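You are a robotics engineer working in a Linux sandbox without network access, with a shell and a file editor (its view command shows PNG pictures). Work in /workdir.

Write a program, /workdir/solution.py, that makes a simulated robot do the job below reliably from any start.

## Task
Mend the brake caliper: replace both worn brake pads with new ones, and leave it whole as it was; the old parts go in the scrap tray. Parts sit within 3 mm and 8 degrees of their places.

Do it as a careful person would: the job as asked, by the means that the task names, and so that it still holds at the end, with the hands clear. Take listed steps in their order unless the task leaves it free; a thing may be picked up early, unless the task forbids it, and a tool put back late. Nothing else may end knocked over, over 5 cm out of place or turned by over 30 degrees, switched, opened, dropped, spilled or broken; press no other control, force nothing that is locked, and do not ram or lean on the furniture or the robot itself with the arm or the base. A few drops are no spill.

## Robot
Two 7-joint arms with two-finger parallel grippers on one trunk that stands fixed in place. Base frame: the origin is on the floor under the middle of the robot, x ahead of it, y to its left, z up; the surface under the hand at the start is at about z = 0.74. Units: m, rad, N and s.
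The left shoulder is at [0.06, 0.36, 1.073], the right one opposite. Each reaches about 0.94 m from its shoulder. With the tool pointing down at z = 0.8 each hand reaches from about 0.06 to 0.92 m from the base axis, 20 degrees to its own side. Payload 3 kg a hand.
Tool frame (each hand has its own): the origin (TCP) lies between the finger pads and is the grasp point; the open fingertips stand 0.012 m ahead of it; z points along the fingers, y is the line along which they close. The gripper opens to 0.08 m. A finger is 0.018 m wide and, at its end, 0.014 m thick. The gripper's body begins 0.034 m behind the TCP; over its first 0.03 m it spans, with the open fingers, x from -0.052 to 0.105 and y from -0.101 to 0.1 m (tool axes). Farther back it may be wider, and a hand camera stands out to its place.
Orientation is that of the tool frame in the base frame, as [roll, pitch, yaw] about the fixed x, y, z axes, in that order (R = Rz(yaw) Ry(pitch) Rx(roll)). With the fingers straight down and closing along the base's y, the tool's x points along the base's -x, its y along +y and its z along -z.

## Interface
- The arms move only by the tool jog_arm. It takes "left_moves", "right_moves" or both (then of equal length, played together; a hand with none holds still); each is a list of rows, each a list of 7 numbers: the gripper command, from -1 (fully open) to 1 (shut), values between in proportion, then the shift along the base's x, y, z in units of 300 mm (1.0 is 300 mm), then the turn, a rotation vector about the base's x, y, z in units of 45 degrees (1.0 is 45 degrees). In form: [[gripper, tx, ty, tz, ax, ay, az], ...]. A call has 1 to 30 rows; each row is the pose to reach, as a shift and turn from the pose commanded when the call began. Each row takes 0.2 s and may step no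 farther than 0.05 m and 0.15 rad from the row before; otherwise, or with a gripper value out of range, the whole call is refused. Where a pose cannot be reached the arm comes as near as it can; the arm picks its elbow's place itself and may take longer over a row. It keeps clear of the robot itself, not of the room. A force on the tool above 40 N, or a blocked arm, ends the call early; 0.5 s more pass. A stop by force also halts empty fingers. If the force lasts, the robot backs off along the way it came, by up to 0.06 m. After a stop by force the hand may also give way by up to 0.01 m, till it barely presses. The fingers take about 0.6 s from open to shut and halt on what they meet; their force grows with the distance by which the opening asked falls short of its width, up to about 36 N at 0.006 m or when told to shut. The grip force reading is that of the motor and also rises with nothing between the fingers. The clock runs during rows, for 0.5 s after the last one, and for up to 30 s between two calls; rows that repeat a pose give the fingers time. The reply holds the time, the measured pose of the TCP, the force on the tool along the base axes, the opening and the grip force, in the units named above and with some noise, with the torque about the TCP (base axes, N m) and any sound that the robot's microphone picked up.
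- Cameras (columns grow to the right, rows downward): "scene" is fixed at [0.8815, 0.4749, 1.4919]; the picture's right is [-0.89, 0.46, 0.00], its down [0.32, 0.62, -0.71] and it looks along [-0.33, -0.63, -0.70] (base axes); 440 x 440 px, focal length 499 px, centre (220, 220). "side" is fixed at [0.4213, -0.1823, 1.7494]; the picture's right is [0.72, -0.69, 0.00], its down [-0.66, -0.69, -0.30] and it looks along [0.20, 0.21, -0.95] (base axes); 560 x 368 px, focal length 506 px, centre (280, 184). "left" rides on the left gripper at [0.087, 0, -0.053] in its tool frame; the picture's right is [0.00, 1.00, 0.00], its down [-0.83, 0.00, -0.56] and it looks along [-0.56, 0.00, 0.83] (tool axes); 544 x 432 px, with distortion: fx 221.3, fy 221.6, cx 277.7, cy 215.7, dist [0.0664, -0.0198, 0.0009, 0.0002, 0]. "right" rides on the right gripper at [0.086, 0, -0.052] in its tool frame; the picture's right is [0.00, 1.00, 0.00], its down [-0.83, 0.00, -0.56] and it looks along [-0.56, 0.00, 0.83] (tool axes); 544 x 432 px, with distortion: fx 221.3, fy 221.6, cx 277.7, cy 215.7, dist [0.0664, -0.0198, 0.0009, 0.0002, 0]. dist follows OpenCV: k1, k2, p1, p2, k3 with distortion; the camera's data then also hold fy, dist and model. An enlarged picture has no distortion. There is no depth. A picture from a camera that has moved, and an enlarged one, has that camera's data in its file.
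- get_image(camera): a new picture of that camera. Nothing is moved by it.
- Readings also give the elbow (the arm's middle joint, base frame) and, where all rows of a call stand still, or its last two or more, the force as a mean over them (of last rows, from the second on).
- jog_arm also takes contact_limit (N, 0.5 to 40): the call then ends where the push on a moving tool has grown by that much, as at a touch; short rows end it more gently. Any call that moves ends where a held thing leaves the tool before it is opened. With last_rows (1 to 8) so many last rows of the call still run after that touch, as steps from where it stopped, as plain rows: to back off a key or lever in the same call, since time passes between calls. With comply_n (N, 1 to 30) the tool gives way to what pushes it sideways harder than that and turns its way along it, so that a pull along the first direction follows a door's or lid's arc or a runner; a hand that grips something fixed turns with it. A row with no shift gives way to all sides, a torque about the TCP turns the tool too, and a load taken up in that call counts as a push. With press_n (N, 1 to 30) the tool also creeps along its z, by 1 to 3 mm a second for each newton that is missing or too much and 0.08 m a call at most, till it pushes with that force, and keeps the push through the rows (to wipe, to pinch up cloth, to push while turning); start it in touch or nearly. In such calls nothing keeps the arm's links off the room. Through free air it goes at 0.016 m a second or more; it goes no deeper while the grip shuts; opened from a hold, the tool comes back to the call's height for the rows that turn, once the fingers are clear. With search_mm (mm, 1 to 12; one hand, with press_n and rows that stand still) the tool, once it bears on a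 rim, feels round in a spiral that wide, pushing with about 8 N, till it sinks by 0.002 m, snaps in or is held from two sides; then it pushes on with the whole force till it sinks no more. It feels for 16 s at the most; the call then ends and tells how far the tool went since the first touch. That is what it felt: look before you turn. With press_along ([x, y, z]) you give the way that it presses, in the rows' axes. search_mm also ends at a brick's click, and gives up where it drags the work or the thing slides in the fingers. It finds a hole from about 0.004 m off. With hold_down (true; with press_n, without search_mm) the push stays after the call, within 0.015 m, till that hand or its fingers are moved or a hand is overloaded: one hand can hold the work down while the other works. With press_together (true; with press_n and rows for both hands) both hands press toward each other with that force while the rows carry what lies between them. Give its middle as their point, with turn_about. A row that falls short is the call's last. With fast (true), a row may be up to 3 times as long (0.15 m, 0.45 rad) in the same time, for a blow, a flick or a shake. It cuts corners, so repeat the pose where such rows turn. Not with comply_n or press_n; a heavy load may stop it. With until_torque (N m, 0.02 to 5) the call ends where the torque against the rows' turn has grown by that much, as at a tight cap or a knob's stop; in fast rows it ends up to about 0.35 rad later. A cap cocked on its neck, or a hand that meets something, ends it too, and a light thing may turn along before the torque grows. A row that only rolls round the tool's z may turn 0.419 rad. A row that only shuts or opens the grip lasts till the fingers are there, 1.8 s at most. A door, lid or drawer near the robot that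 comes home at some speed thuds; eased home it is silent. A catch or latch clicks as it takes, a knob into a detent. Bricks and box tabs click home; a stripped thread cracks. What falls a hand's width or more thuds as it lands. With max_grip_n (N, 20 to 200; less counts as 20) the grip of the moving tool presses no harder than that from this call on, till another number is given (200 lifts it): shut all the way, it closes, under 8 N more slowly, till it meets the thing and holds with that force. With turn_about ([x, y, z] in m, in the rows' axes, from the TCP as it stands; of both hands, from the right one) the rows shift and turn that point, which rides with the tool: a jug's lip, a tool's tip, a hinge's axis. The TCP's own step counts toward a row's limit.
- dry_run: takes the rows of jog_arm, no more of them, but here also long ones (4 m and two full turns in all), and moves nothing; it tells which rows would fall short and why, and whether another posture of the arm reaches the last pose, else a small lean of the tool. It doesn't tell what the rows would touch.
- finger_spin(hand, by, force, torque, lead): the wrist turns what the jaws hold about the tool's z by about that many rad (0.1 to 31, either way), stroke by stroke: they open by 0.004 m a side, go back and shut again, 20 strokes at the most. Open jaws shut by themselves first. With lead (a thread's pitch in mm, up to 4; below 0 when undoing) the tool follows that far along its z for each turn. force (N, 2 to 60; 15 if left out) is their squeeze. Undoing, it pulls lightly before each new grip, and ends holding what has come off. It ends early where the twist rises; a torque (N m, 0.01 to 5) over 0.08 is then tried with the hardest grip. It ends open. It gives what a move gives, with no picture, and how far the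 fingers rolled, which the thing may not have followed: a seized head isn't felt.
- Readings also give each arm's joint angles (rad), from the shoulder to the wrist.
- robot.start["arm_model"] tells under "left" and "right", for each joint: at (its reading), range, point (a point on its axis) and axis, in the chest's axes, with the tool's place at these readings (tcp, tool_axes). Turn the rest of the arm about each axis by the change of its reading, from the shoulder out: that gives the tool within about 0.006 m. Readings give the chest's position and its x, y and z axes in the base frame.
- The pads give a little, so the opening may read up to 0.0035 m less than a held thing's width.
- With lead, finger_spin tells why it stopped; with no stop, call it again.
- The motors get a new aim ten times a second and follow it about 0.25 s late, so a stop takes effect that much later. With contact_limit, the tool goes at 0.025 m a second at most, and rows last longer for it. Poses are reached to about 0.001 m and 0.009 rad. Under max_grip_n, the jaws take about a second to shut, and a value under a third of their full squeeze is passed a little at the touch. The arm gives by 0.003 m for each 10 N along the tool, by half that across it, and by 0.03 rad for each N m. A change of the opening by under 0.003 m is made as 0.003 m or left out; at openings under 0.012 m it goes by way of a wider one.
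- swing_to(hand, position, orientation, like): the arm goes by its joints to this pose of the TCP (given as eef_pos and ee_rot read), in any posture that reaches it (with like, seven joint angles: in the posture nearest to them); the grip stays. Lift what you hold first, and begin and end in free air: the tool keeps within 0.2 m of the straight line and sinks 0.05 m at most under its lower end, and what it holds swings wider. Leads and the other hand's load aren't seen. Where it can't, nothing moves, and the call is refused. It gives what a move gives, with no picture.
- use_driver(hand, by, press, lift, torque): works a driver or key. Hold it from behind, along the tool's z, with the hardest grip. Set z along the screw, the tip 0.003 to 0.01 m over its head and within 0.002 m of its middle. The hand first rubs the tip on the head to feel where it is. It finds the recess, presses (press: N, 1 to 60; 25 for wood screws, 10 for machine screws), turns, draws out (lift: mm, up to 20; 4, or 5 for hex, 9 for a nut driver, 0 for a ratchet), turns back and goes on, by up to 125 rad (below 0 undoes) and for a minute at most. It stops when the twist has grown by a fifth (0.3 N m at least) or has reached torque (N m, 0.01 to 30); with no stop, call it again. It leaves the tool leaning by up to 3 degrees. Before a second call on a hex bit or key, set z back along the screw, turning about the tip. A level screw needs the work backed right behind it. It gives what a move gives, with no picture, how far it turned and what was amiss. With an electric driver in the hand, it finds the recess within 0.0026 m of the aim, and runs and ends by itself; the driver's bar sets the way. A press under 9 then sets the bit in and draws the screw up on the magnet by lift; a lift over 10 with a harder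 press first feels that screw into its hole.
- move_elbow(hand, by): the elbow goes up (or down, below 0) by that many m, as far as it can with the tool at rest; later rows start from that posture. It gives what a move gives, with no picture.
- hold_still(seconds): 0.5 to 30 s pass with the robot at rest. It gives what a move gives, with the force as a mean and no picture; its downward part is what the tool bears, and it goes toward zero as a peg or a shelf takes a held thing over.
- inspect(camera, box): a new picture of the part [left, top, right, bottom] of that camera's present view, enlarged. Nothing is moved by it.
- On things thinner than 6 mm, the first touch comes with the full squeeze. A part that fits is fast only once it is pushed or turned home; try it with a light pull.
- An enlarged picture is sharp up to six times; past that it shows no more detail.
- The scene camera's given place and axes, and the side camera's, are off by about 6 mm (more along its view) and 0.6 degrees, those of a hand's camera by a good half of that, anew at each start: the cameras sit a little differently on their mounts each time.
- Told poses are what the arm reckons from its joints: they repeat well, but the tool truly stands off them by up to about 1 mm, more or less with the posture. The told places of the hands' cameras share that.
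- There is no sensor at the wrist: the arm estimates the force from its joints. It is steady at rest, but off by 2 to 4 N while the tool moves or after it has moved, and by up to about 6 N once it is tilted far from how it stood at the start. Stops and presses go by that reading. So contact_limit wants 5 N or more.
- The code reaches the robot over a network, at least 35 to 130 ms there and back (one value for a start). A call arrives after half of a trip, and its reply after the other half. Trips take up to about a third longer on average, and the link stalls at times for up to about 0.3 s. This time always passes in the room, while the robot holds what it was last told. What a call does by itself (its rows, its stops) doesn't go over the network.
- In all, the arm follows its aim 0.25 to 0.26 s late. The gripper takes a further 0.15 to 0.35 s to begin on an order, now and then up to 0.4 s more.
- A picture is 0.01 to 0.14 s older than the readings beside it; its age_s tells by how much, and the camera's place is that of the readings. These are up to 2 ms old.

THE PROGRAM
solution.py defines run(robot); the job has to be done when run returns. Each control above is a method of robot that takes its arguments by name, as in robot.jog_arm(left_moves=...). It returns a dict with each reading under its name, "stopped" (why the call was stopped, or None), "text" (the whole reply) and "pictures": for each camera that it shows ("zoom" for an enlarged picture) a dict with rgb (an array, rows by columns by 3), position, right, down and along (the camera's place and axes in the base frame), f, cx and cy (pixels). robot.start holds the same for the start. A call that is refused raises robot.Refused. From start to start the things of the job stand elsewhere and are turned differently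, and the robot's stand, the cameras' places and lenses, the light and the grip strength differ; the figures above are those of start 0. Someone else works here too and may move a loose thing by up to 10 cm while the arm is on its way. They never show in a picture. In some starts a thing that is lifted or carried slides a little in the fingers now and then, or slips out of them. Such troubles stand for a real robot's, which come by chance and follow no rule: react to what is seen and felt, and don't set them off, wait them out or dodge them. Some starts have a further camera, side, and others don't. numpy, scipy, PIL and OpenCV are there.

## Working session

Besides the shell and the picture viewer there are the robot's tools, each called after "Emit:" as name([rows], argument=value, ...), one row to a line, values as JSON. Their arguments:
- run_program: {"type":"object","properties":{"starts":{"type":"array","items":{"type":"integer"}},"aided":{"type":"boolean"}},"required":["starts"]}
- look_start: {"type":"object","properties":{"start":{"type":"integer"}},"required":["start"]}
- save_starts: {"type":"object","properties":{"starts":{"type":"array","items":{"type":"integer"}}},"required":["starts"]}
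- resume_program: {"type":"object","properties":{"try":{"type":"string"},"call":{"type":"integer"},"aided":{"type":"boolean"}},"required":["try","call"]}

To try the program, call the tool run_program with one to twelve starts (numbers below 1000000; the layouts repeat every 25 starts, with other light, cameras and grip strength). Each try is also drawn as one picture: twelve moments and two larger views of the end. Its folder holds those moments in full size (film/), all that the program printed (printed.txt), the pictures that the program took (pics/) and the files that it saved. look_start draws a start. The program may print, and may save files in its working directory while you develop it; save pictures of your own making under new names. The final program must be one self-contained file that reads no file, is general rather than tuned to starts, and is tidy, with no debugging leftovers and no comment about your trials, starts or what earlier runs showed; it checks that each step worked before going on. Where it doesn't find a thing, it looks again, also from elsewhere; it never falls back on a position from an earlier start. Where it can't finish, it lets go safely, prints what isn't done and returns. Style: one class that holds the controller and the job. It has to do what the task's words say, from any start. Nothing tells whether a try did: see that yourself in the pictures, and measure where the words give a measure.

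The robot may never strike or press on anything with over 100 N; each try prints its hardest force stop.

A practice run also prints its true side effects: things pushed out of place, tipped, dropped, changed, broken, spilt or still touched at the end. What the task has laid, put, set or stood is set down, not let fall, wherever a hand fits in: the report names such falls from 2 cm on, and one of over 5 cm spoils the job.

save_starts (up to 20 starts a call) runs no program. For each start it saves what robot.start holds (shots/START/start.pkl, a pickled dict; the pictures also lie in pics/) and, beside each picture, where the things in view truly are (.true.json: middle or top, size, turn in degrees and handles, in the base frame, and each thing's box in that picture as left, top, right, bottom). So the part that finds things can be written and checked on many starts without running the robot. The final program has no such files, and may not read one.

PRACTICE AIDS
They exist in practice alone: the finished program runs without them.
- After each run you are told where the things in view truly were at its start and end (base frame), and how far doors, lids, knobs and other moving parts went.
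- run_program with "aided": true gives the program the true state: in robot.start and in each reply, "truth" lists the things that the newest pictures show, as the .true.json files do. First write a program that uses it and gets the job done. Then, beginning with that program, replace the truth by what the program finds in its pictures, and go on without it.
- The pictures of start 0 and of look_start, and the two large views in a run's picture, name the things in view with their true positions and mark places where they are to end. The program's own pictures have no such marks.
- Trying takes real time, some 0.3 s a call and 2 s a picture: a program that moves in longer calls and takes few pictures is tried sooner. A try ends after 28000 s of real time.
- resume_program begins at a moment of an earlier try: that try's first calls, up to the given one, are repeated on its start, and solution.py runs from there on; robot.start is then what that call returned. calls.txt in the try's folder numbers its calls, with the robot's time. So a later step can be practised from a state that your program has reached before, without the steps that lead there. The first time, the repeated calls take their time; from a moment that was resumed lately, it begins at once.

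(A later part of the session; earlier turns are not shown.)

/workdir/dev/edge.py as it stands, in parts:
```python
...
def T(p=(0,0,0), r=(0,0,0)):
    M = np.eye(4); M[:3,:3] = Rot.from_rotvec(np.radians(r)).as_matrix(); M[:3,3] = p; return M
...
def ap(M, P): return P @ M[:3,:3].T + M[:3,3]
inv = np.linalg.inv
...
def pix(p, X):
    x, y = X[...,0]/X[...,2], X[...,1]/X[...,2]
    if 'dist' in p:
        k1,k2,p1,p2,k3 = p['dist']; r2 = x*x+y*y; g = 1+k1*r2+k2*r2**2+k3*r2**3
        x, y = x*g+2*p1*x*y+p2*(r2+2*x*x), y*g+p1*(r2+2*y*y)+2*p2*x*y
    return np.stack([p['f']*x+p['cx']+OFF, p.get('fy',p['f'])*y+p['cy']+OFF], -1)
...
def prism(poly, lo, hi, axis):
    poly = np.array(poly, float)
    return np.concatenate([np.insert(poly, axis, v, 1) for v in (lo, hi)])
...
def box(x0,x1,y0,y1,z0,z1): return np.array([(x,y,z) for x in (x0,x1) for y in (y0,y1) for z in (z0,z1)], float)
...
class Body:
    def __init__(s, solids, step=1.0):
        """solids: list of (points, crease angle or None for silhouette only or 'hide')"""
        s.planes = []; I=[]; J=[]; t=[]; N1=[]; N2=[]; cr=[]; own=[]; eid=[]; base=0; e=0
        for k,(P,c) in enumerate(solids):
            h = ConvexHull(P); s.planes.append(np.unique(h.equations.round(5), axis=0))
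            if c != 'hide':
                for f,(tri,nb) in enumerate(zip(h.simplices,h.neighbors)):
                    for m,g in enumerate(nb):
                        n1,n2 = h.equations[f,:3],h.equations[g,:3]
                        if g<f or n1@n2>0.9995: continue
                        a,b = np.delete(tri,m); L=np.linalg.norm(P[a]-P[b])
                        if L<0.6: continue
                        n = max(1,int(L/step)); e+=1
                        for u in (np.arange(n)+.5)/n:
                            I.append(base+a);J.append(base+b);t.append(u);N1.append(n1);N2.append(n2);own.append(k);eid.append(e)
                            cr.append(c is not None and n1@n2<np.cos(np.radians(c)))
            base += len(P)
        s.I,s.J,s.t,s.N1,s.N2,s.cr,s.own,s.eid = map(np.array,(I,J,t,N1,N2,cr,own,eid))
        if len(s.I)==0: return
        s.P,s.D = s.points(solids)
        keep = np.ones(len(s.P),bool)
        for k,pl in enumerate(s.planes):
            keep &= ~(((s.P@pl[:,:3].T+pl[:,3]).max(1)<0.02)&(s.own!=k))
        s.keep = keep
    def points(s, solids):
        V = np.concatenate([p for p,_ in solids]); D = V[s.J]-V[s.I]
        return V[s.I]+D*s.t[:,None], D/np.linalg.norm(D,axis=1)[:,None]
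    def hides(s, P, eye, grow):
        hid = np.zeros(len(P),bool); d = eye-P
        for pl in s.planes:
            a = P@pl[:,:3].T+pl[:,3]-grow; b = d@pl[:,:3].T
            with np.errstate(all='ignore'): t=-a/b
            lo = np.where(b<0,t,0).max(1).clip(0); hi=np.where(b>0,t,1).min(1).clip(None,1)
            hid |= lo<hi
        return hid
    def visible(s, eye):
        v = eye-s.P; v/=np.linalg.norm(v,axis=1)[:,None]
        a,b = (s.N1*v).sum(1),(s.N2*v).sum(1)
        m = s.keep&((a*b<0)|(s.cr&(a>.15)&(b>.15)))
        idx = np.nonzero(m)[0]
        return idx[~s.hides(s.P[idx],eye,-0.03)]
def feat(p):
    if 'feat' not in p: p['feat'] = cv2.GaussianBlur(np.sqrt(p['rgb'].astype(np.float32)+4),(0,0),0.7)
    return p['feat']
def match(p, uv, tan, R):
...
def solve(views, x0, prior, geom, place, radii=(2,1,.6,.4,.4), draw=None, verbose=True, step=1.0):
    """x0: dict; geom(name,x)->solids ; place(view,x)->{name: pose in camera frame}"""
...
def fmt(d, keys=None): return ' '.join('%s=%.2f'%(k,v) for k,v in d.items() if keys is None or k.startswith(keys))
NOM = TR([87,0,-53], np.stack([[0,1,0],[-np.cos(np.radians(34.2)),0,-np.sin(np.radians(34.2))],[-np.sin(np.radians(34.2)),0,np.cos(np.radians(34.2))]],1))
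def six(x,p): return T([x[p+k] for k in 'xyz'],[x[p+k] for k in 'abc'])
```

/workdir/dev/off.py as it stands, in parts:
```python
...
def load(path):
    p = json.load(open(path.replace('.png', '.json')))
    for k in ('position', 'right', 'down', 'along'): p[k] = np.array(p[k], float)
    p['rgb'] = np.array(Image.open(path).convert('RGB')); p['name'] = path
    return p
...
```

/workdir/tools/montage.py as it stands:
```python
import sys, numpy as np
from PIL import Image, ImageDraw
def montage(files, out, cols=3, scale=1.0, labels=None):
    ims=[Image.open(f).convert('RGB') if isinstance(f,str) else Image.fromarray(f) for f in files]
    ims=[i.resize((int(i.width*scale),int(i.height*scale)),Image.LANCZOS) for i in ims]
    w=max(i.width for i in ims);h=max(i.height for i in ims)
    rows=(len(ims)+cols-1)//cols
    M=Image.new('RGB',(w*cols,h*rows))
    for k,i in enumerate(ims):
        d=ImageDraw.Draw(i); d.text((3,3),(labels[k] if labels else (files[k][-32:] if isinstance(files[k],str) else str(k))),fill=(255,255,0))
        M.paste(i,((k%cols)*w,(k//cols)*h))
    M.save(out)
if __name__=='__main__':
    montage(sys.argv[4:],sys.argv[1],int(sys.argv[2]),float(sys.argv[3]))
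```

Emit:
run_program(starts=[25,3], aided=true)

```text
start 25: the program ran to its end; ended at 13 s after 9 calls; force stops 0; side effects: none; picture: runs/017_start25/film.png
truly, at the start (base frame, m): new brake pad middle [0.629, 0.209, 0.776], turned -90.0 degrees; new brake pad middle [0.629, 0.141, 0.776], turned -90.0 degrees; dust cover middle [0.655, -0.06, 0.828], turned -90.0 degrees; scrap tray top [0.645, -0.325, 0.744], turned -90.0 degrees; scrap tray middle [0.645, -0.325, 0.754], turned -90.0 degrees
truly, at the end (base frame, m): new brake pad middle [0.629, 0.209, 0.776], turned -90.0 degrees; new brake pad middle [0.629, 0.141, 0.776], turned -90.0 degrees; dust cover middle [0.655, -0.06, 0.828], turned -90.0 degrees; scrap tray top [0.645, -0.325, 0.744], turned -90.0 degrees; scrap tray middle [0.645, -0.325, 0.754], turned -90.0 degrees
 [ 615.  228. 1111.] [0.1532, 0.3392, 1.3851] [0.138, 0.04, 0.096, 1.915, -0.003, 1.187, 0.234] 
 [505.  40. 940.] [0.179, 0.292, 1.3689] [0.358, 0.183, 0.269, 2.21, -0.073, 0.759, 0.675] 
 [615.  10. 889.] [0.273, 0.2591, 1.299] [0.37, 0.555, 0.213, 1.784, -0.15, 0.824, 0.654] 
 [616. -90. 890.] [0.2869, 0.2119, 1.2561] [0.513, 0.726, 0.213, 1.489, -0.176, 0.948, 0.777] 
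 [655. -60. 880.] [0.3041, 0.22, 1.2388] [0.463, 0.785, 0.201, 1.41, -0.169, 0.963, 0.702] 
 [ 655.  -60. 1000.] [0.3309, 0.293, 1.243] [0.0, 0.86, 0.942, 1.299, -0.688, 1.314, 0.937] 
 [ 615.   40. 1000.] [0.2859, 0.3729, 1.3079] [-0.384, 0.618, 1.082, 1.766, -0.602, 1.127, 0.892] 
 [ 575.  140. 1000.] [0.2129, 0.4101, 1.3572] [-0.831, 0.389, 1.307, 2.1, -0.456, 0.981, 0.719] 
up [ 575.  140. 1000.] [0.1931, 0.3681, 1.3712] [-0.639, 0.237, 1.079, 2.11, -0.258, 0.934, 0.585] 
t_moment: [0.02, 0.22, 0.02]
right_grip_width: 0.08
right_finger_force: 0.0
right_joint angles: [0.239, -0.183, 0.093, 2.161, 0.019, 1.164, 0.321]
right_elbow: [0.081, -0.3469, 1.3992]
chest position: [0.0001, -0.0, 1.073]
chest axes: [[1.0, 0.0, 0.0001], [0.0, 1.0, 0.0001], [-0.0001, -0.0001, 1.0]]
 [ 480.  360. 1010.] [0.047, 0.2729, 1.3879] [-0.742, -0.407, 0.731, 2.559, 0.344, 0.92, -0.269]

start 3: the program ran to its end; ended at 14 s after 9 calls; force stops 0; side effects: none; picture: runs/017_start3/film.png
truly, at the start (base frame, m): new brake pad middle [0.579, 0.209, 0.776], turned -90.0 degrees; new brake pad middle [0.579, 0.141, 0.776], turned -90.0 degrees; dust cover middle [0.605, -0.06, 0.828], turned -90.0 degrees; scrap tray top [0.595, -0.325, 0.744], turned -90.0 degrees; scrap tray middle [0.595, -0.325, 0.754], turned -90.0 degrees; leaflet middle [0.909, -0.002, 0.873], turned -92.0 degrees
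truly, at the end (base frame, m): new brake pad middle [0.579, 0.209, 0.776], turned -90.0 degrees; new brake pad middle [0.579, 0.141, 0.776], turned -90.0 degrees; dust cover middle [0.605, -0.06, 0.828], turned -90.0 degrees; scrap tray top [0.595, -0.325, 0.744], turned -90.0 degrees; scrap tray middle [0.595, -0.325, 0.754], turned -90.0 degrees
 [ 595.  221. 1032.] [0.1571, 0.336, 1.384] [0.171, 0.056, 0.086, 2.105, -0.005, 0.983, 0.258] 
 [506.  41. 940.] [0.1789, 0.2911, 1.3689] [0.379, 0.183, 0.246, 2.208, -0.065, 0.757, 0.667] 
 [615.  10. 890.] [0.2711, 0.257, 1.3002] [0.389, 0.55, 0.192, 1.789, -0.138, 0.817, 0.649] 
 [615. -90. 890.] [0.2851, 0.2112, 1.257] [0.525, 0.721, 0.197, 1.494, -0.161, 0.944, 0.77] 
 [655. -60. 880.] [0.302, 0.2191, 1.2408] [0.475, 0.78, 0.183, 1.415, -0.155, 0.962, 0.695] 
 [655. -59. 999.] [0.279, 0.2299, 1.2782] [0.471, 0.642, 0.197, 1.332, -0.127, 1.18, 0.679] 
 [ 615.   39. 1000.] [0.2281, 0.2812, 1.342] [0.353, 0.353, 0.19, 1.787, -0.077, 1.011, 0.574] 
 [ 576.  139. 1000.] [0.1711, 0.318, 1.377] [0.251, 0.117, 0.155, 2.115, -0.021, 0.908, 0.419] 
up [ 575.  139. 1000.] [0.1711, 0.318, 1.377] [0.253, 0.119, 0.155, 2.114, -0.023, 0.911, 0.422] 
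 0.0]
right_moment: [0.0, -0.02, -0.21]
right_grip_width: 0.0799
right_finger_force: 0.1
right_joint angles: [0.082, -0.281, 0.082, 2.367, 0.026, 1.054, 0.147]
right_elbow: [0.0511, -0.354, 1.3989]
chest position: [0.0, -0.0001, 1.0732]
chest axes: [[1.0, 0.0, 0.0], [0.0, 1.0, 0.0], [0.0, 0.0, 1.0]]
 [ 480.  360. 1010.] [0.0439, 0.3661, 1.3991] [0.059, -0.305, -0.058, 2.569, -0.021, 0.876, 0.017]
```

```bash
cd /workdir; python3 - <<'E'
import sys; sys.path[:0]=['/workdir/dev','/workdir/tools']
from edge import *
from montage import montage
D=pickle.load(open('runs/016_start5/data.pkl','rb')); D2=pickle.load(open('runs/016_start7/data.pkl','rb'))
montage([D[i]['zoom']['rgb'] for i in (1,2,3)]+[D2[i]['zoom']['rgb'] for i in (8,9,10)],'pics/m.png',3,1.0)
print([D[i]['w'] for i in (1,2,3,8,9,10)])
E
python3 tools/montage.py pics/m2.png 2 1.4 runs/013_start0/pics/{309,312,316,319}_zoom.png
```

```text
[72.1, 45.1, 18.0, 72.1, 45.1, 18.0]
```

View /workdir/pics/m.png

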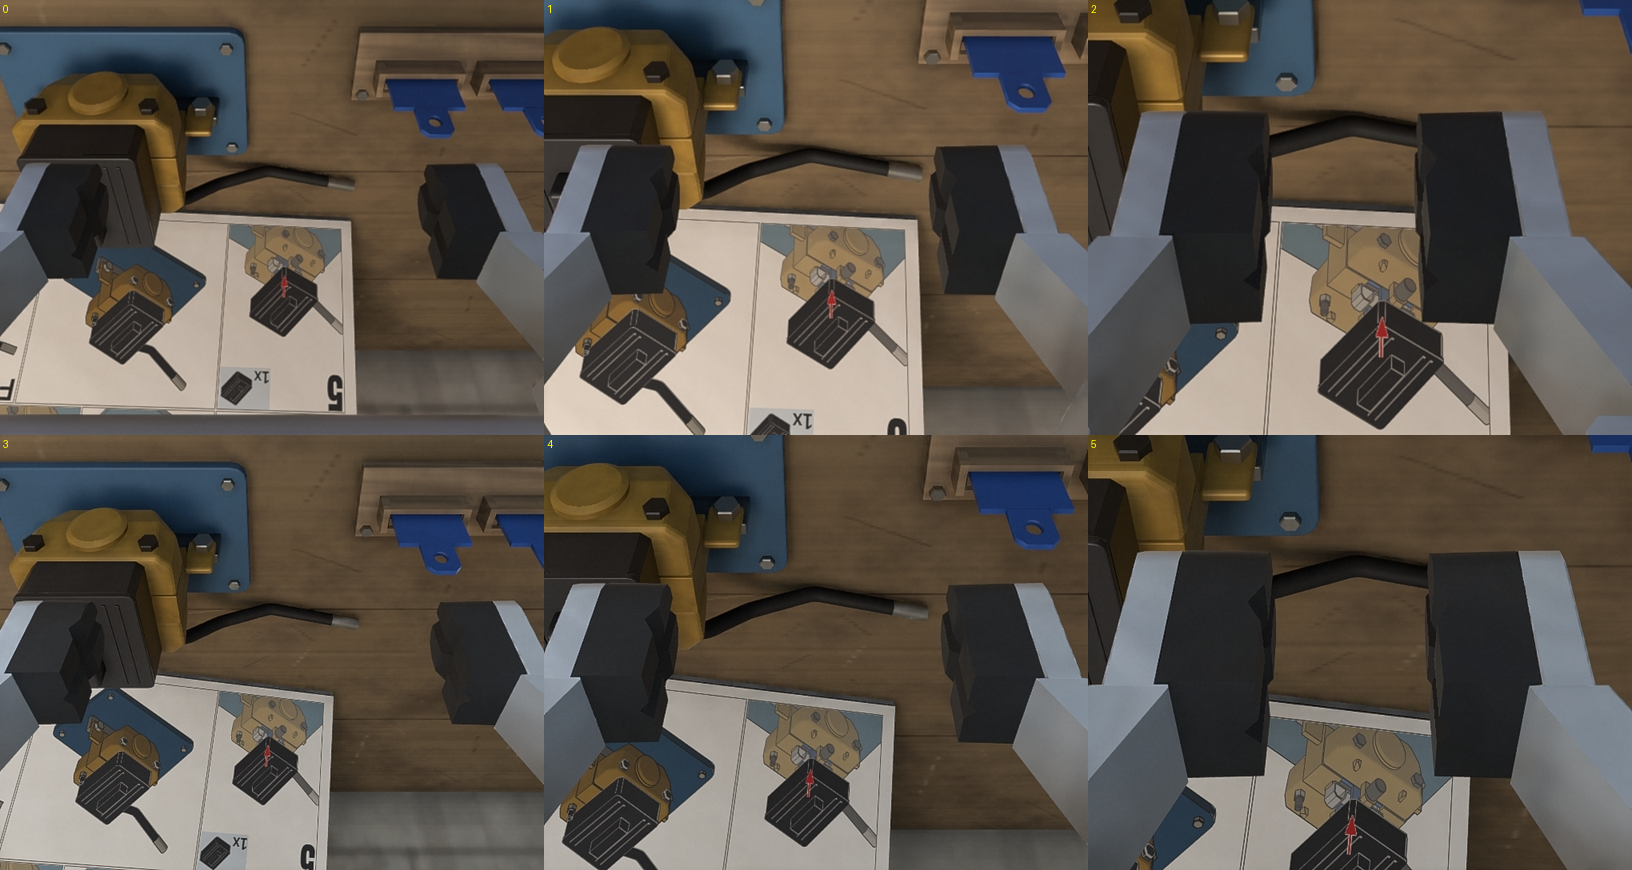

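View /workdir/pics/m2.png

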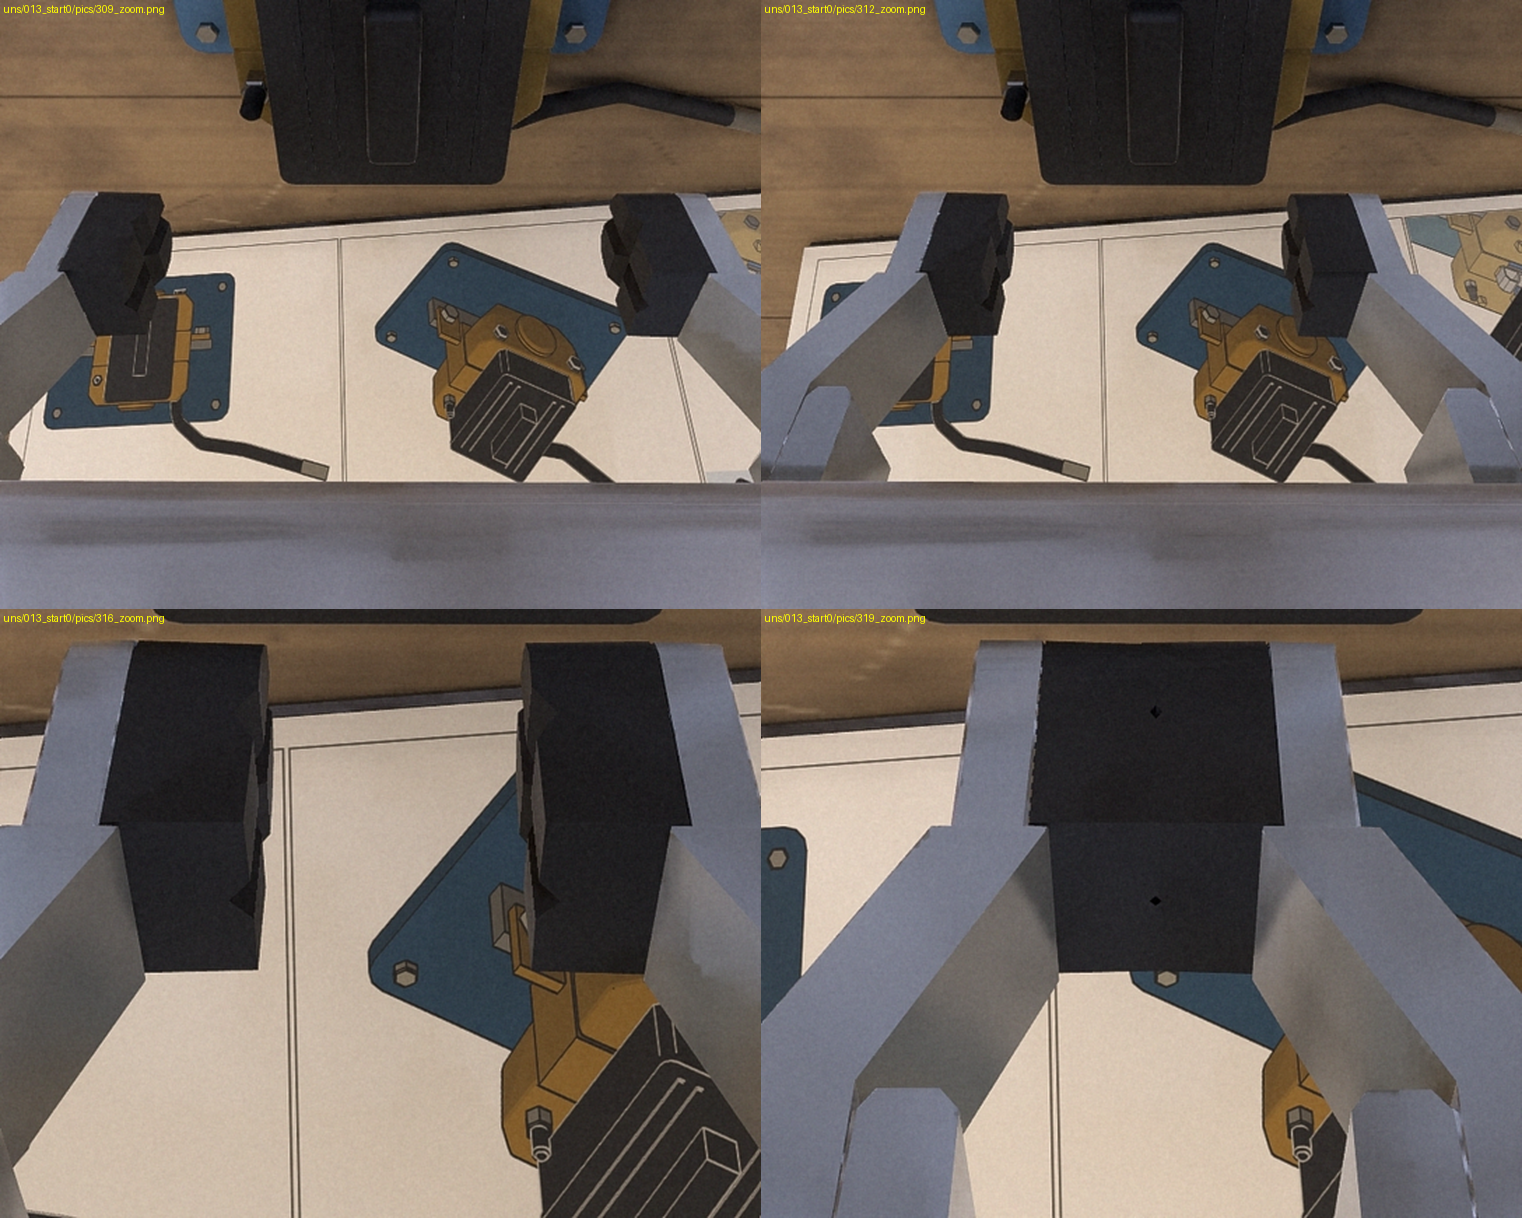

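```bash
cd /workdir; cat > dev/ba.py <<'E'
"""offline sparse edge bundle adjustment (mm, degrees)"""
import sys; sys.path[:0]=['/workdir/dev','/workdir/tools']
from edge import *
import edge, itertools
from montage import montage
class Spy(dict):
    def __init__(s,d): super().__init__(d); s.used=set()
    def __getitem__(s,k): s.used.add(k); return super().__getitem__(k)
def emaps(p, blur):
    key=('em',round(blur,1))
    if key not in p:
        f=feat(p); gx,gy=cv2.Sobel(f,-1,1,0)/8,cv2.Sobel(f,-1,0,1)/8
        xx,xy,yy=[cv2.GaussianBlur(a.sum(2),(0,0),1.0) for a in (gx*gx,gx*gy,gy*gy)]
        m=np.hypot(xx-yy,2*xy); s=1/(m+0.25**2)
        p[key]=cv2.GaussianBlur(np.dstack([(xx-yy)*s,2*xy*s]),(0,0),blur)
    return p[key]
def scores(p, B, M0, Ms, blur, others=()):
    idx=B.visible(inv(M0)[:3,3]); X=ap(M0,B.P[idx]); ok=np.ones(len(idx),bool)
    for B2,M2 in others: ok&=~B2.hides(ap(inv(M2),X),inv(M2)[:3,3],1.0)
    idx=idx[ok]; idx=idx[::max(1,len(idx)//200)]; X=ap(M0,B.P[idx])
    t=pix(p,X+.1*B.D[idx]@M0[:3,:3].T)-pix(p,X); a=2*np.arctan2(t[:,0],-t[:,1])
    E=emaps(p,blur); H,W=E.shape[:2]
    uv=np.rint(pix(p,np.einsum('kij,nj->kni',Ms[:,:3,:3],B.P[idx])+Ms[:,None,:3,3])).astype(int)
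    e=E[uv[...,1].clip(0,H-1),uv[...,0].clip(0,W-1)]*((uv>=0).all(-1)&(uv[...,0]<W)&(uv[...,1]<H))[...,None]
    return (e[...,0]*np.cos(a)+e[...,1]*np.sin(a)).mean(1)
def grid(*axes): return np.array(list(itertools.product(*axes)),float)
def shifts(G):
    M=np.tile(np.eye(4),(len(G),1,1)); M[:,:3,3]=G; return M
def ba(views, x0, prior, geom, place, radii=(1.5,1,.6,.4,.4), draw=None, mean=None, step=1.0, verbose=True, sig=0.3):
    x=dict(x0); mean=dict(x0,**(mean or {})); keys=[k for k in x if prior.get(k,0)>0]; ix={k:i for i,k in enumerate(keys)}
    sg=np.array([prior[k] for k in keys])
    for rad in radii:
        bodies={}; dP={}; obs=[]
        for v in views:
            spy=Spy(x); pl=place(v,spy); vk=[k for k in spy.used if k in ix]
            dpl={k:place(v,dict(x,**{k:x[k]+1e-3})) for k in vk}
            for n in pl:
                b=n.split('#')[0]
                if b not in bodies:
                    sp=Spy(x); B=bodies[b]=Body(geom(b,sp),step)
                    if len(B.I): dP[b]={k:B.points(geom(b,dict(x,**{k:x[k]+1e-3})))[0] for k in sp.used if k in ix}
            for n,M in pl.items():
                b=n.split('#')[0]; B=bodies[b]; p=v['pic']
                if len(B.I)==0 or b in v.get('skip',()): continue
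                idx=B.visible(inv(M)[:3,3]); X=ap(M,B.P[idx]); ok=X[:,2]>20
                for n2,M2 in pl.items():
                    if n2!=n: ok&=~bodies[n2.split('#')[0]].hides(ap(inv(M2),X),inv(M2)[:3,3],0.3)
                uv=pix(p,X); H,W=p['rgb'].shape[:2]
                ok&=(uv>6).all(1)&(uv[:,0]<W-6)&(uv[:,1]<H-6)
                idx,X,uv=idx[ok],X[ok],uv[ok]
                if len(idx)<3: continue
                tan=pix(p,X+0.1*B.D[idx]@M[:3,:3].T)-uv; ln=np.linalg.norm(tan,axis=1); tan/=ln[:,None]
                sc=p['f']/np.median(X[:,2])
                off,nrm,w=match(p,uv,tan,max(2,rad*sc)); w=w*np.clip(ln/0.1/sc,0,1)
                cols=[];J=[]
                for k in vk: cols.append(ix[k]); J.append(((pix(p,ap(dpl[k][n],B.P[idx]))-uv)*nrm).sum(1)/sc/1e-3)
                for k,P in dP[b].items():
                    j=((pix(p,ap(M,P[idx]))-uv)*nrm).sum(1)/sc/1e-3
                    if ix[k] in cols: J[cols.index(ix[k])]+=j
                    else: cols.append(ix[k]); J.append(j)
                obs.append(dict(v=v,n=n,idx=idx,uv=uv,nrm=nrm,w=w,sc=sc,r=-off/sc,cols=np.array(cols,int),J=np.array(J).T.reshape(len(idx),-1),B=B))
            if len(views)>30: v['pic'].pop('feat',None)
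        dx=np.zeros(len(keys)); x1=np.array([x[k]-mean[k] for k in keys])
        for it in range(6):
            A=np.diag(1/sg**2); g=-x1/sg**2
            for o in obs:
                e=o['r']+o['J']@dx[o['cols']]; w=o['w']/(1+(e/(0.4*rad))**2)**2/sig**2
                A[np.ix_(o['cols'],o['cols'])]+=o['J'].T@(o['J']*w[:,None]); g[o['cols']]-=o['J'].T@(w*o['r'])
            dx=np.linalg.solve(A,g)
        for k in keys: x[k]+=dx[ix[k]]
    for o in obs: o['e']=o['r']+o['J']@dx[o['cols']]
    e=np.concatenate([o['e'][o['w']>.3] for o in obs])
    if verbose: print('n',len(e),'med',np.median(np.abs(e)).round(3),'in.15',(np.abs(e)<.15).mean().round(2))
    if draw is not None:
        for o in obs:
            v=o['v']
            if not v.get('draw'): continue
            im=draw.setdefault(id(v),cv2.resize(((v['pic']['rgb']/255.)**.6*255).astype(np.uint8),None,fx=2,fy=2,interpolation=cv2.INTER_CUBIC))
            uv=o['uv']+((o['e']-o['r'])*o['sc'])[:,None]*o['nrm']
            for (a,b),ww,ee in zip(uv,o['w'],o['e']):
                cv2.circle(im,(int((a*2+.5)*16),int((b*2+.5)*16)),22,(0,255,0) if ww>.1 and abs(ee)<.15 else (255,0,0) if ww>.1 else (0,200,255),-1,cv2.LINE_AA,4)
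    ba.obs=obs
    return x,dict(zip(keys,np.sqrt(np.diag(inv(A)))))
FG=dict(fx=8.75,fz0=-5.9,fz1=12.2,fy=8.3,fyb=7.6,fr=2.0,fo=13.5,fob=14.5)
def finger(x):
    a,r,z1,z0=x['fx'],x['fr'],x['fz1'],x['fz0']
    prof=[(s*(a-r+r*np.cos(t)),z1-r+r*np.sin(t)) for s in(1,-1) for t in np.radians([0,30,60,90])]+[(a,z0),(-a,z0)]
    return [(prism(prof,0.3,x['fy'],1),None),(prism(prof,x['fy']+.02,x['fo'],1),'hide'),
      (np.array([(s*9.5,y,z) for s in(1,-1) for y,z in((7,z0-.1),(14,z0-.1),(15,-20),(26,-20),(26,-36),(15,-36))]),'hide')]
def fingers(M,w): return {'finger#0':M@T([0,w/2,0]),'finger#1':M@T([0,-w/2,0],[0,0,180])}
def runs(pat='runs/01[56]*/data.pkl'):
    for f in sorted(glob.glob(pat)): yield f.split('/')[1].split('start')[1], pickle.load(open(f,'rb'))
def slim(p): return {k:v for k,v in p.items() if k in('rgb','f','cx','cy','fy','dist','position','right','down','along')}
E
cat > /tmp/a.py <<'E'
import sys; sys.path[:0]=['/workdir/dev']
from ba import *
V=[]; x=dict(FG); pr=dict(fx=.01,fz0=1,fz1=.01,fy=1,fr=1)
B=Body(finger(FG))
for st,D in runs():
    for h in('left','right'):
        vs=[dict(pic=slim(d['zoom']),w=d['w'],c=st+h[0]) for d in D if d['h']==h and d['tag']=='fingers']
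        G=grid(*[np.arange(-8,8.1,.8)]*2,np.arange(-10,10.1,1.25)); S=0
        for v in vs:
            for M in fingers(inv(NOM),v['w']).values(): S=S+scores(v['pic'],B,M,shifts(-G)@M,0.5*v['pic']['f']/90)
            v['pic']=slim(v['pic'])
        g=G[S.argmax()]; print(st,h,g,(S.max()/6).round(2))
        for k,val in zip('xyzabc',[*g,0,0,0]): x[vs[0]['c']+k]=val; pr[vs[0]['c']+k]=4 if k in'xyz' else .3
        V+=vs
for i in(0,1,2,21,22,23): V[i]['draw']=1
dr={}
x,sd=ba(V,x,pr,lambda n,x:finger(x),lambda v,x:fingers(inv(NOM@six(x,v['c'])),v['w']),draw=dr,mean={k:0 for k in x if k not in FG})
print(fmt(x,('f',)))
for c in sorted({v['c'] for v in V}): print(c,np.array([x[c+k] for k in'xyzabc']).round(2))
montage(list(dr.values()),'pics/m.png',3,.5)
pickle.dump(x,open('/tmp/fing.pkl','wb'))
E
time python3 /tmp/a.py
```

```text
1 left [1.6  3.2  1.25] 0.36
1 right [-0.  -1.6 -2.5] 0.39
3 left [-2.4  -2.4  -6.25] 0.46
3 right [-1.6 -0.  -2.5] 0.47
10 left [-0.8  -0.8  -3.75] 0.45
10 right [-0.8  -0.8  -3.75] 0.39
11 left [0.8  2.4  1.25] 0.37
11 right [ 4.   -0.8  -1.25] 0.38
2 left [-3.2   3.2   6.25] 0.38
2 right [ 4.8  -0.    1.25] 0.38
25 left [ 1.6 -2.4 -2.5] 0.38
25 right [-0.8   4.   -3.75] 0.42
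4 left [-0. -0. -5.] 0.34
4 right [ 0.8  -0.8  -3.75] 0.43
5 left [ 0.8  -2.4  -6.25] 0.43
5 right [-3.2  1.6 -2.5] 0.4
6 left [ 2.4 -0.8 -5. ] 0.42
6 right [0.8 1.6 2.5] 0.4
7 left [ 0.8 -0.8  0. ] 0.37
7 right [ 0.8  3.2 -2.5] 0.33
8 left [-0.8 -0.8 -5. ] 0.43
8 right [1.6 3.2 0. ] 0.4
9 left [ 0.8   1.6  -1.25] 0.37
9 right [-4.   1.6  0. ] 0.4
n 5929 med 0.093 in.15 0.69
fx=8.75 fz0=-5.40 fz1=12.20 fy=8.41 fyb=7.60 fr=4.23 fo=13.50 fob=14.50
10l [-0.94 -0.98 -3.8  -0.02  0.09  0.04]
10r [-0.67 -0.04 -4.79  0.02 -0.07  0.07]
11l [ 0.6   3.44  1.41 -0.03  0.03 -0.07]
11r [ 3.64 -0.51 -0.48 -0.02  0.    0.06]
1l [ 1.52  4.07 -0.19 -0.    0.3   0.12]
1r [-0.31 -0.99 -1.63 -0.    0.03  0.08]
25l [ 1.5  -3.33 -2.98  0.   -0.05 -0.08]
25r [-0.87  4.5  -3.96 -0.05  0.09  0.34]
2l [-3.01  4.15  5.8  -0.04  0.09  0.28]
2r [ 4.71  0.86  1.21 -0.01  0.07  0.21]
3l [-2.17 -1.68 -5.7  -0.01 -0.07  0.  ]
3r [-1.29  0.37 -2.57  0.02 -0.05 -0.03]
4l [ 0.41  0.79 -5.33 -0.02  0.01  0.08]
4r [ 0.59 -0.2  -4.35 -0.01  0.01 -0.03]
5l [ 1.19 -2.01 -5.95 -0.01 -0.01 -0.07]
5r [-2.67  2.03 -2.04  0.01 -0.12 -0.02]
6l [ 2.18 -0.32 -6.84 -0.02 -0.03  0.04]
6r [ 0.49  0.76  1.67 -0.01  0.13  0.08]
7l [ 0.65 -1.25  0.04  0.01 -0.06 -0.03]
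7r [ 0.53  2.89 -2.3  -0.03 -0.03 -0.07]
8l [-0.59 -0.72 -4.5  -0.04 -0.02  0.01]
8r [ 1.48  2.82 -0.35 -0.02  0.01  0.19]
9l [ 0.87  0.79 -1.99 -0.01  0.06  0.06]
9r [-3.46  1.89  0.66  0.   -0.14 -0.03]
real	0m11.661s
user	0m11.263s
sys	0m0.632s
```

View /workdir/pics/m.png

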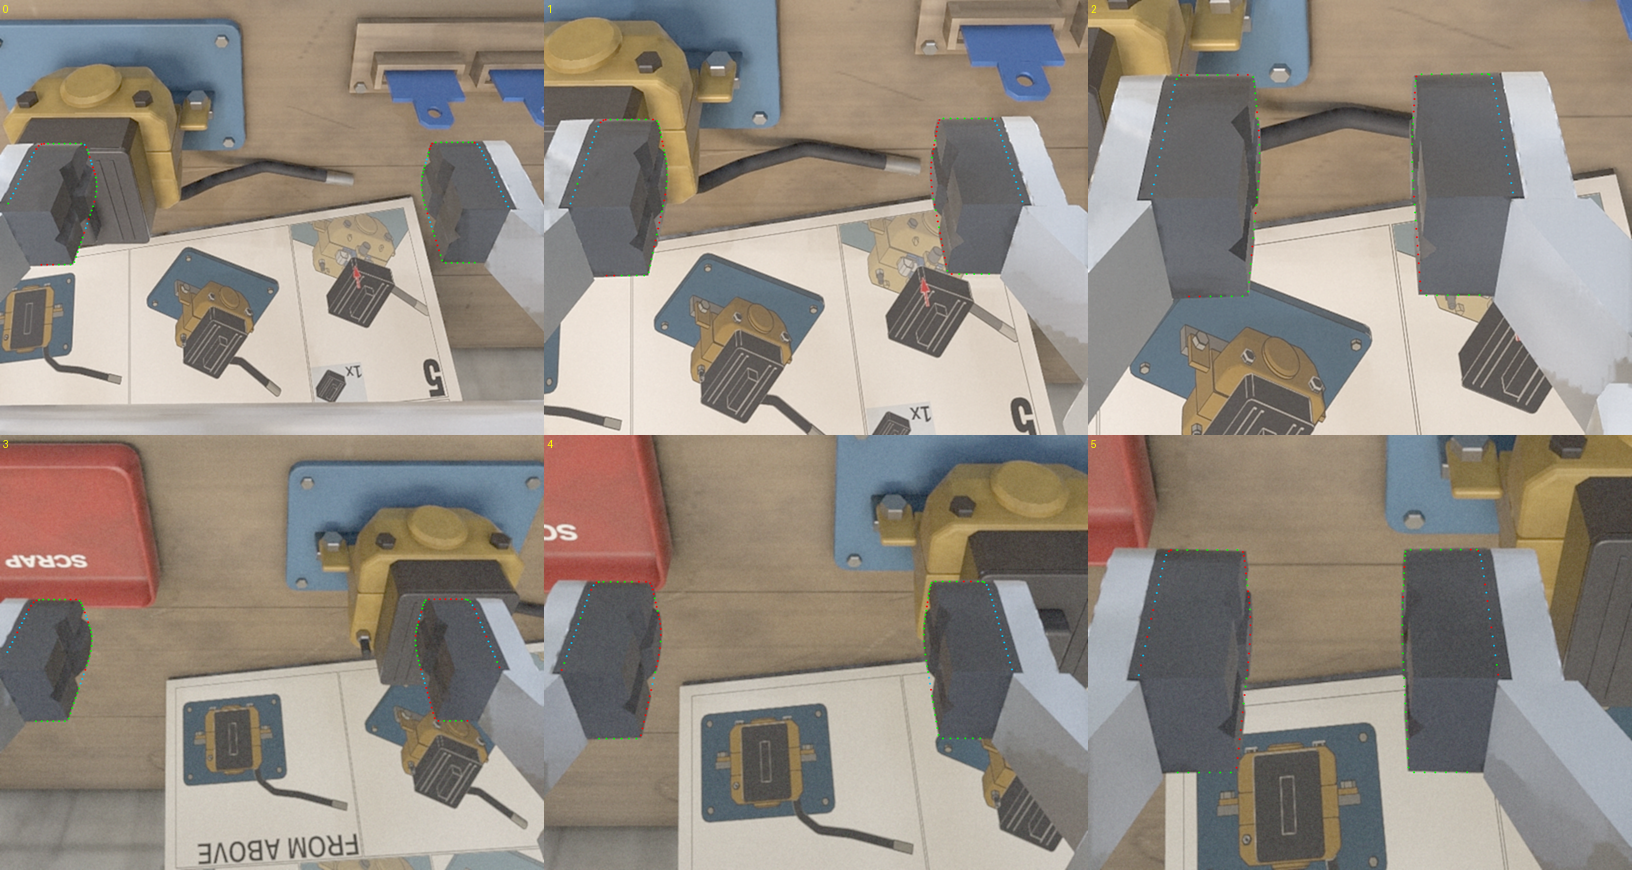

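```bash
cd /workdir; python3 - <<'E'
import re
s=open('dev/edge.py').read()
s=s.replace("""        for k,(P,c) in enumerate(solids):
            h = ConvexHull(P);""","""        for k,(P,c) in enumerate(solids):
            if c == 'line':
                s.planes.append(np.array([[0,0,1,1e4]])); n=max(1,int(np.linalg.norm(P[0]-P[1])/step)); e+=1
                for u in (np.arange(n)+.5)/n:
                    I.append(base);J.append(base+1);t.append(u);N1.append([0,0,0]);N2.append([0,0,0]);own.append(k);eid.append(e);cr.append(False)
                base+=2; continue
            h = ConvexHull(P);""")
s=s.replace("m = s.keep&((a*b<0)|","m = s.keep&((a*b<0)|((a==0)&(b==0))|")
open('dev/edge.py','w').write(s)
s=open('dev/ba.py').read()
a=s.index("FG=dict"); b=s.index("def fingers")
s=s[:a]+'''FG=dict(fx=8.75,fz0=-5.4,fzt=11.2,fxt=6.5,fy1=9.8,fy2=9.8,fyb=8.0,fyb2=8.0,fo1=13.6,fo2=14.4,fxn=8.75,fzn=-5.4)
def finger(x):
    a,z0=x['fx'],x['fz0']
    L=[((a,x['fy1'],-4),(a,x['fy2'],7)),((7,x['fyb'],z0),(-7,x['fyb2'],z0)),((x['fxt'],1.5,x['fzt']),(x['fxt'],12,x['fzt'])),((-a,1.5,z0),(-a,7,z0)),
       ((a,x['fo2'],-4),(a,x['fo1'],7))]
    return [(np.array(l,float),'line') for l in L]
HID=[(box(-9,9,0,15,-6,12.2),'hide'),(np.array([(s*10,y,z) for s in(1,-1) for y,z in((7.5,-5),(17,-5),(16,-22),(28,-22),(28,-36),(16,-36))]),'hide')]
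BODY=[(box(-30,19,-105,105,-90,-33),'hide')]
'''+s[b:]
open('dev/ba.py','w').write(s)
E
cat > /tmp/a.py <<'E'
import sys; sys.path[:0]=['/workdir/dev']
from ba import *
V=[]; x=dict(FG); pr={k:1 for k in FG}; pr.update(fx=0,fxt=0,fz0=0); old=pickle.load(open('/tmp/fing.pkl','rb'))
for st,D in runs():
    for h in('left','right'):
        vs=[dict(pic=slim(d['zoom']),w=d['w'],c=st+h[0]) for d in D if d['h']==h and d['tag']=='fingers']
        for k in 'xyzabc': x[vs[0]['c']+k]=old[vs[0]['c']+k]; pr[vs[0]['c']+k]=4 if k in'xyz' else .3
        V+=vs
for i in(0,1,2,21,22,23): V[i]['draw']=1
dr={}
x,sd=ba(V,x,pr,lambda n,x:finger(x),lambda v,x:fingers(inv(NOM@six(x,v['c'])),v['w']),draw=dr,mean={k:0 for k in x if k not in FG},step=.5,radii=(1.5,1,.7,.5,.4,.4))
print(fmt(x,('f',)))
for c in sorted({v['c'] for v in V}): print(c,np.array([x[c+k] for k in'xyzabc']).round(2))
for e in range(1,6):
    r=np.concatenate([o['e'][(o['B'].eid[o['idx']]==e)&(o['w']>.3)] for o in ba.obs]); print(e,len(r),np.median(np.abs(r)).round(3))
montage(list(dr.values()),'pics/m.png',3,.5)
pickle.dump(x,open('/tmp/fing2.pkl','wb'))
E
time python3 /tmp/a.py
```

```text
n 10186 med 0.042 in.15 0.91
fx=8.75 fz0=-5.40 fzt=11.50 fxt=6.50 fy1=9.22 fy2=9.23 fyb=8.08 fyb2=8.11 fo1=14.07 fo2=14.15 fxn=8.75 fzn=-5.40
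10l [-1.39 -0.34 -2.38 -0.07  0.3  -0.13]
10r [-1.22  0.75 -3.38  0.06  0.15 -0.13]
11l [ 0.2   3.88  2.59 -0.09  0.25 -0.1 ]
11r [ 3.2   0.31  0.82  0.01  0.15 -0.06]
1l [ 1.44  4.45  1.11 -0.11  0.41  0.13]
1r [-0.59 -0.1  -0.15  0.03  0.12 -0.05]
25l [ 1.2  -2.59 -1.54 -0.01  0.07 -0.18]
25r [-1.17  5.11 -2.64 -0.06  0.22  0.29]
2l [-2.95  4.57  7.01 -0.13  0.12  0.3 ]
2r [ 3.73  1.49  2.26  0.02  0.46 -0.02]
3l [-2.49 -0.84 -4.35  0.05  0.07 -0.16]
3r [-1.8   1.09 -1.13  0.03  0.17 -0.11]
4l [-0.15  1.41 -3.64 -0.1   0.28 -0.04]
4r [ 0.45  0.75 -2.89  0.07  0.04 -0.12]
5l [ 0.85 -1.37 -4.48 -0.06  0.14 -0.16]
5r [-2.88  2.72 -0.55 -0.01 -0.03 -0.07]
6l [ 1.87  0.42 -5.24 -0.06  0.09 -0.13]
6r [-0.1   1.45  3.3  -0.1   0.41 -0.07]
7l [ 0.62 -0.42  1.39  0.03 -0.05 -0.16]
7r [ 0.52  3.66 -1.06  0.06 -0.03 -0.03]
8l [-1.28 -0.06 -3.01 -0.09  0.28 -0.17]
8r [ 1.59  3.48  0.94 -0.02 -0.03  0.21]
9l [ 0.75  1.49 -0.74  0.01  0.13 -0.02]
9r [-3.73  2.5   2.11 -0.03 -0.01 -0.06]
1 1781 0.047
2 3965 0.032
3 1543 0.082
4 1313 0.03
5 1584 0.058
real	0m2.795s
user	0m2.770s
sys	0m0.300s
```

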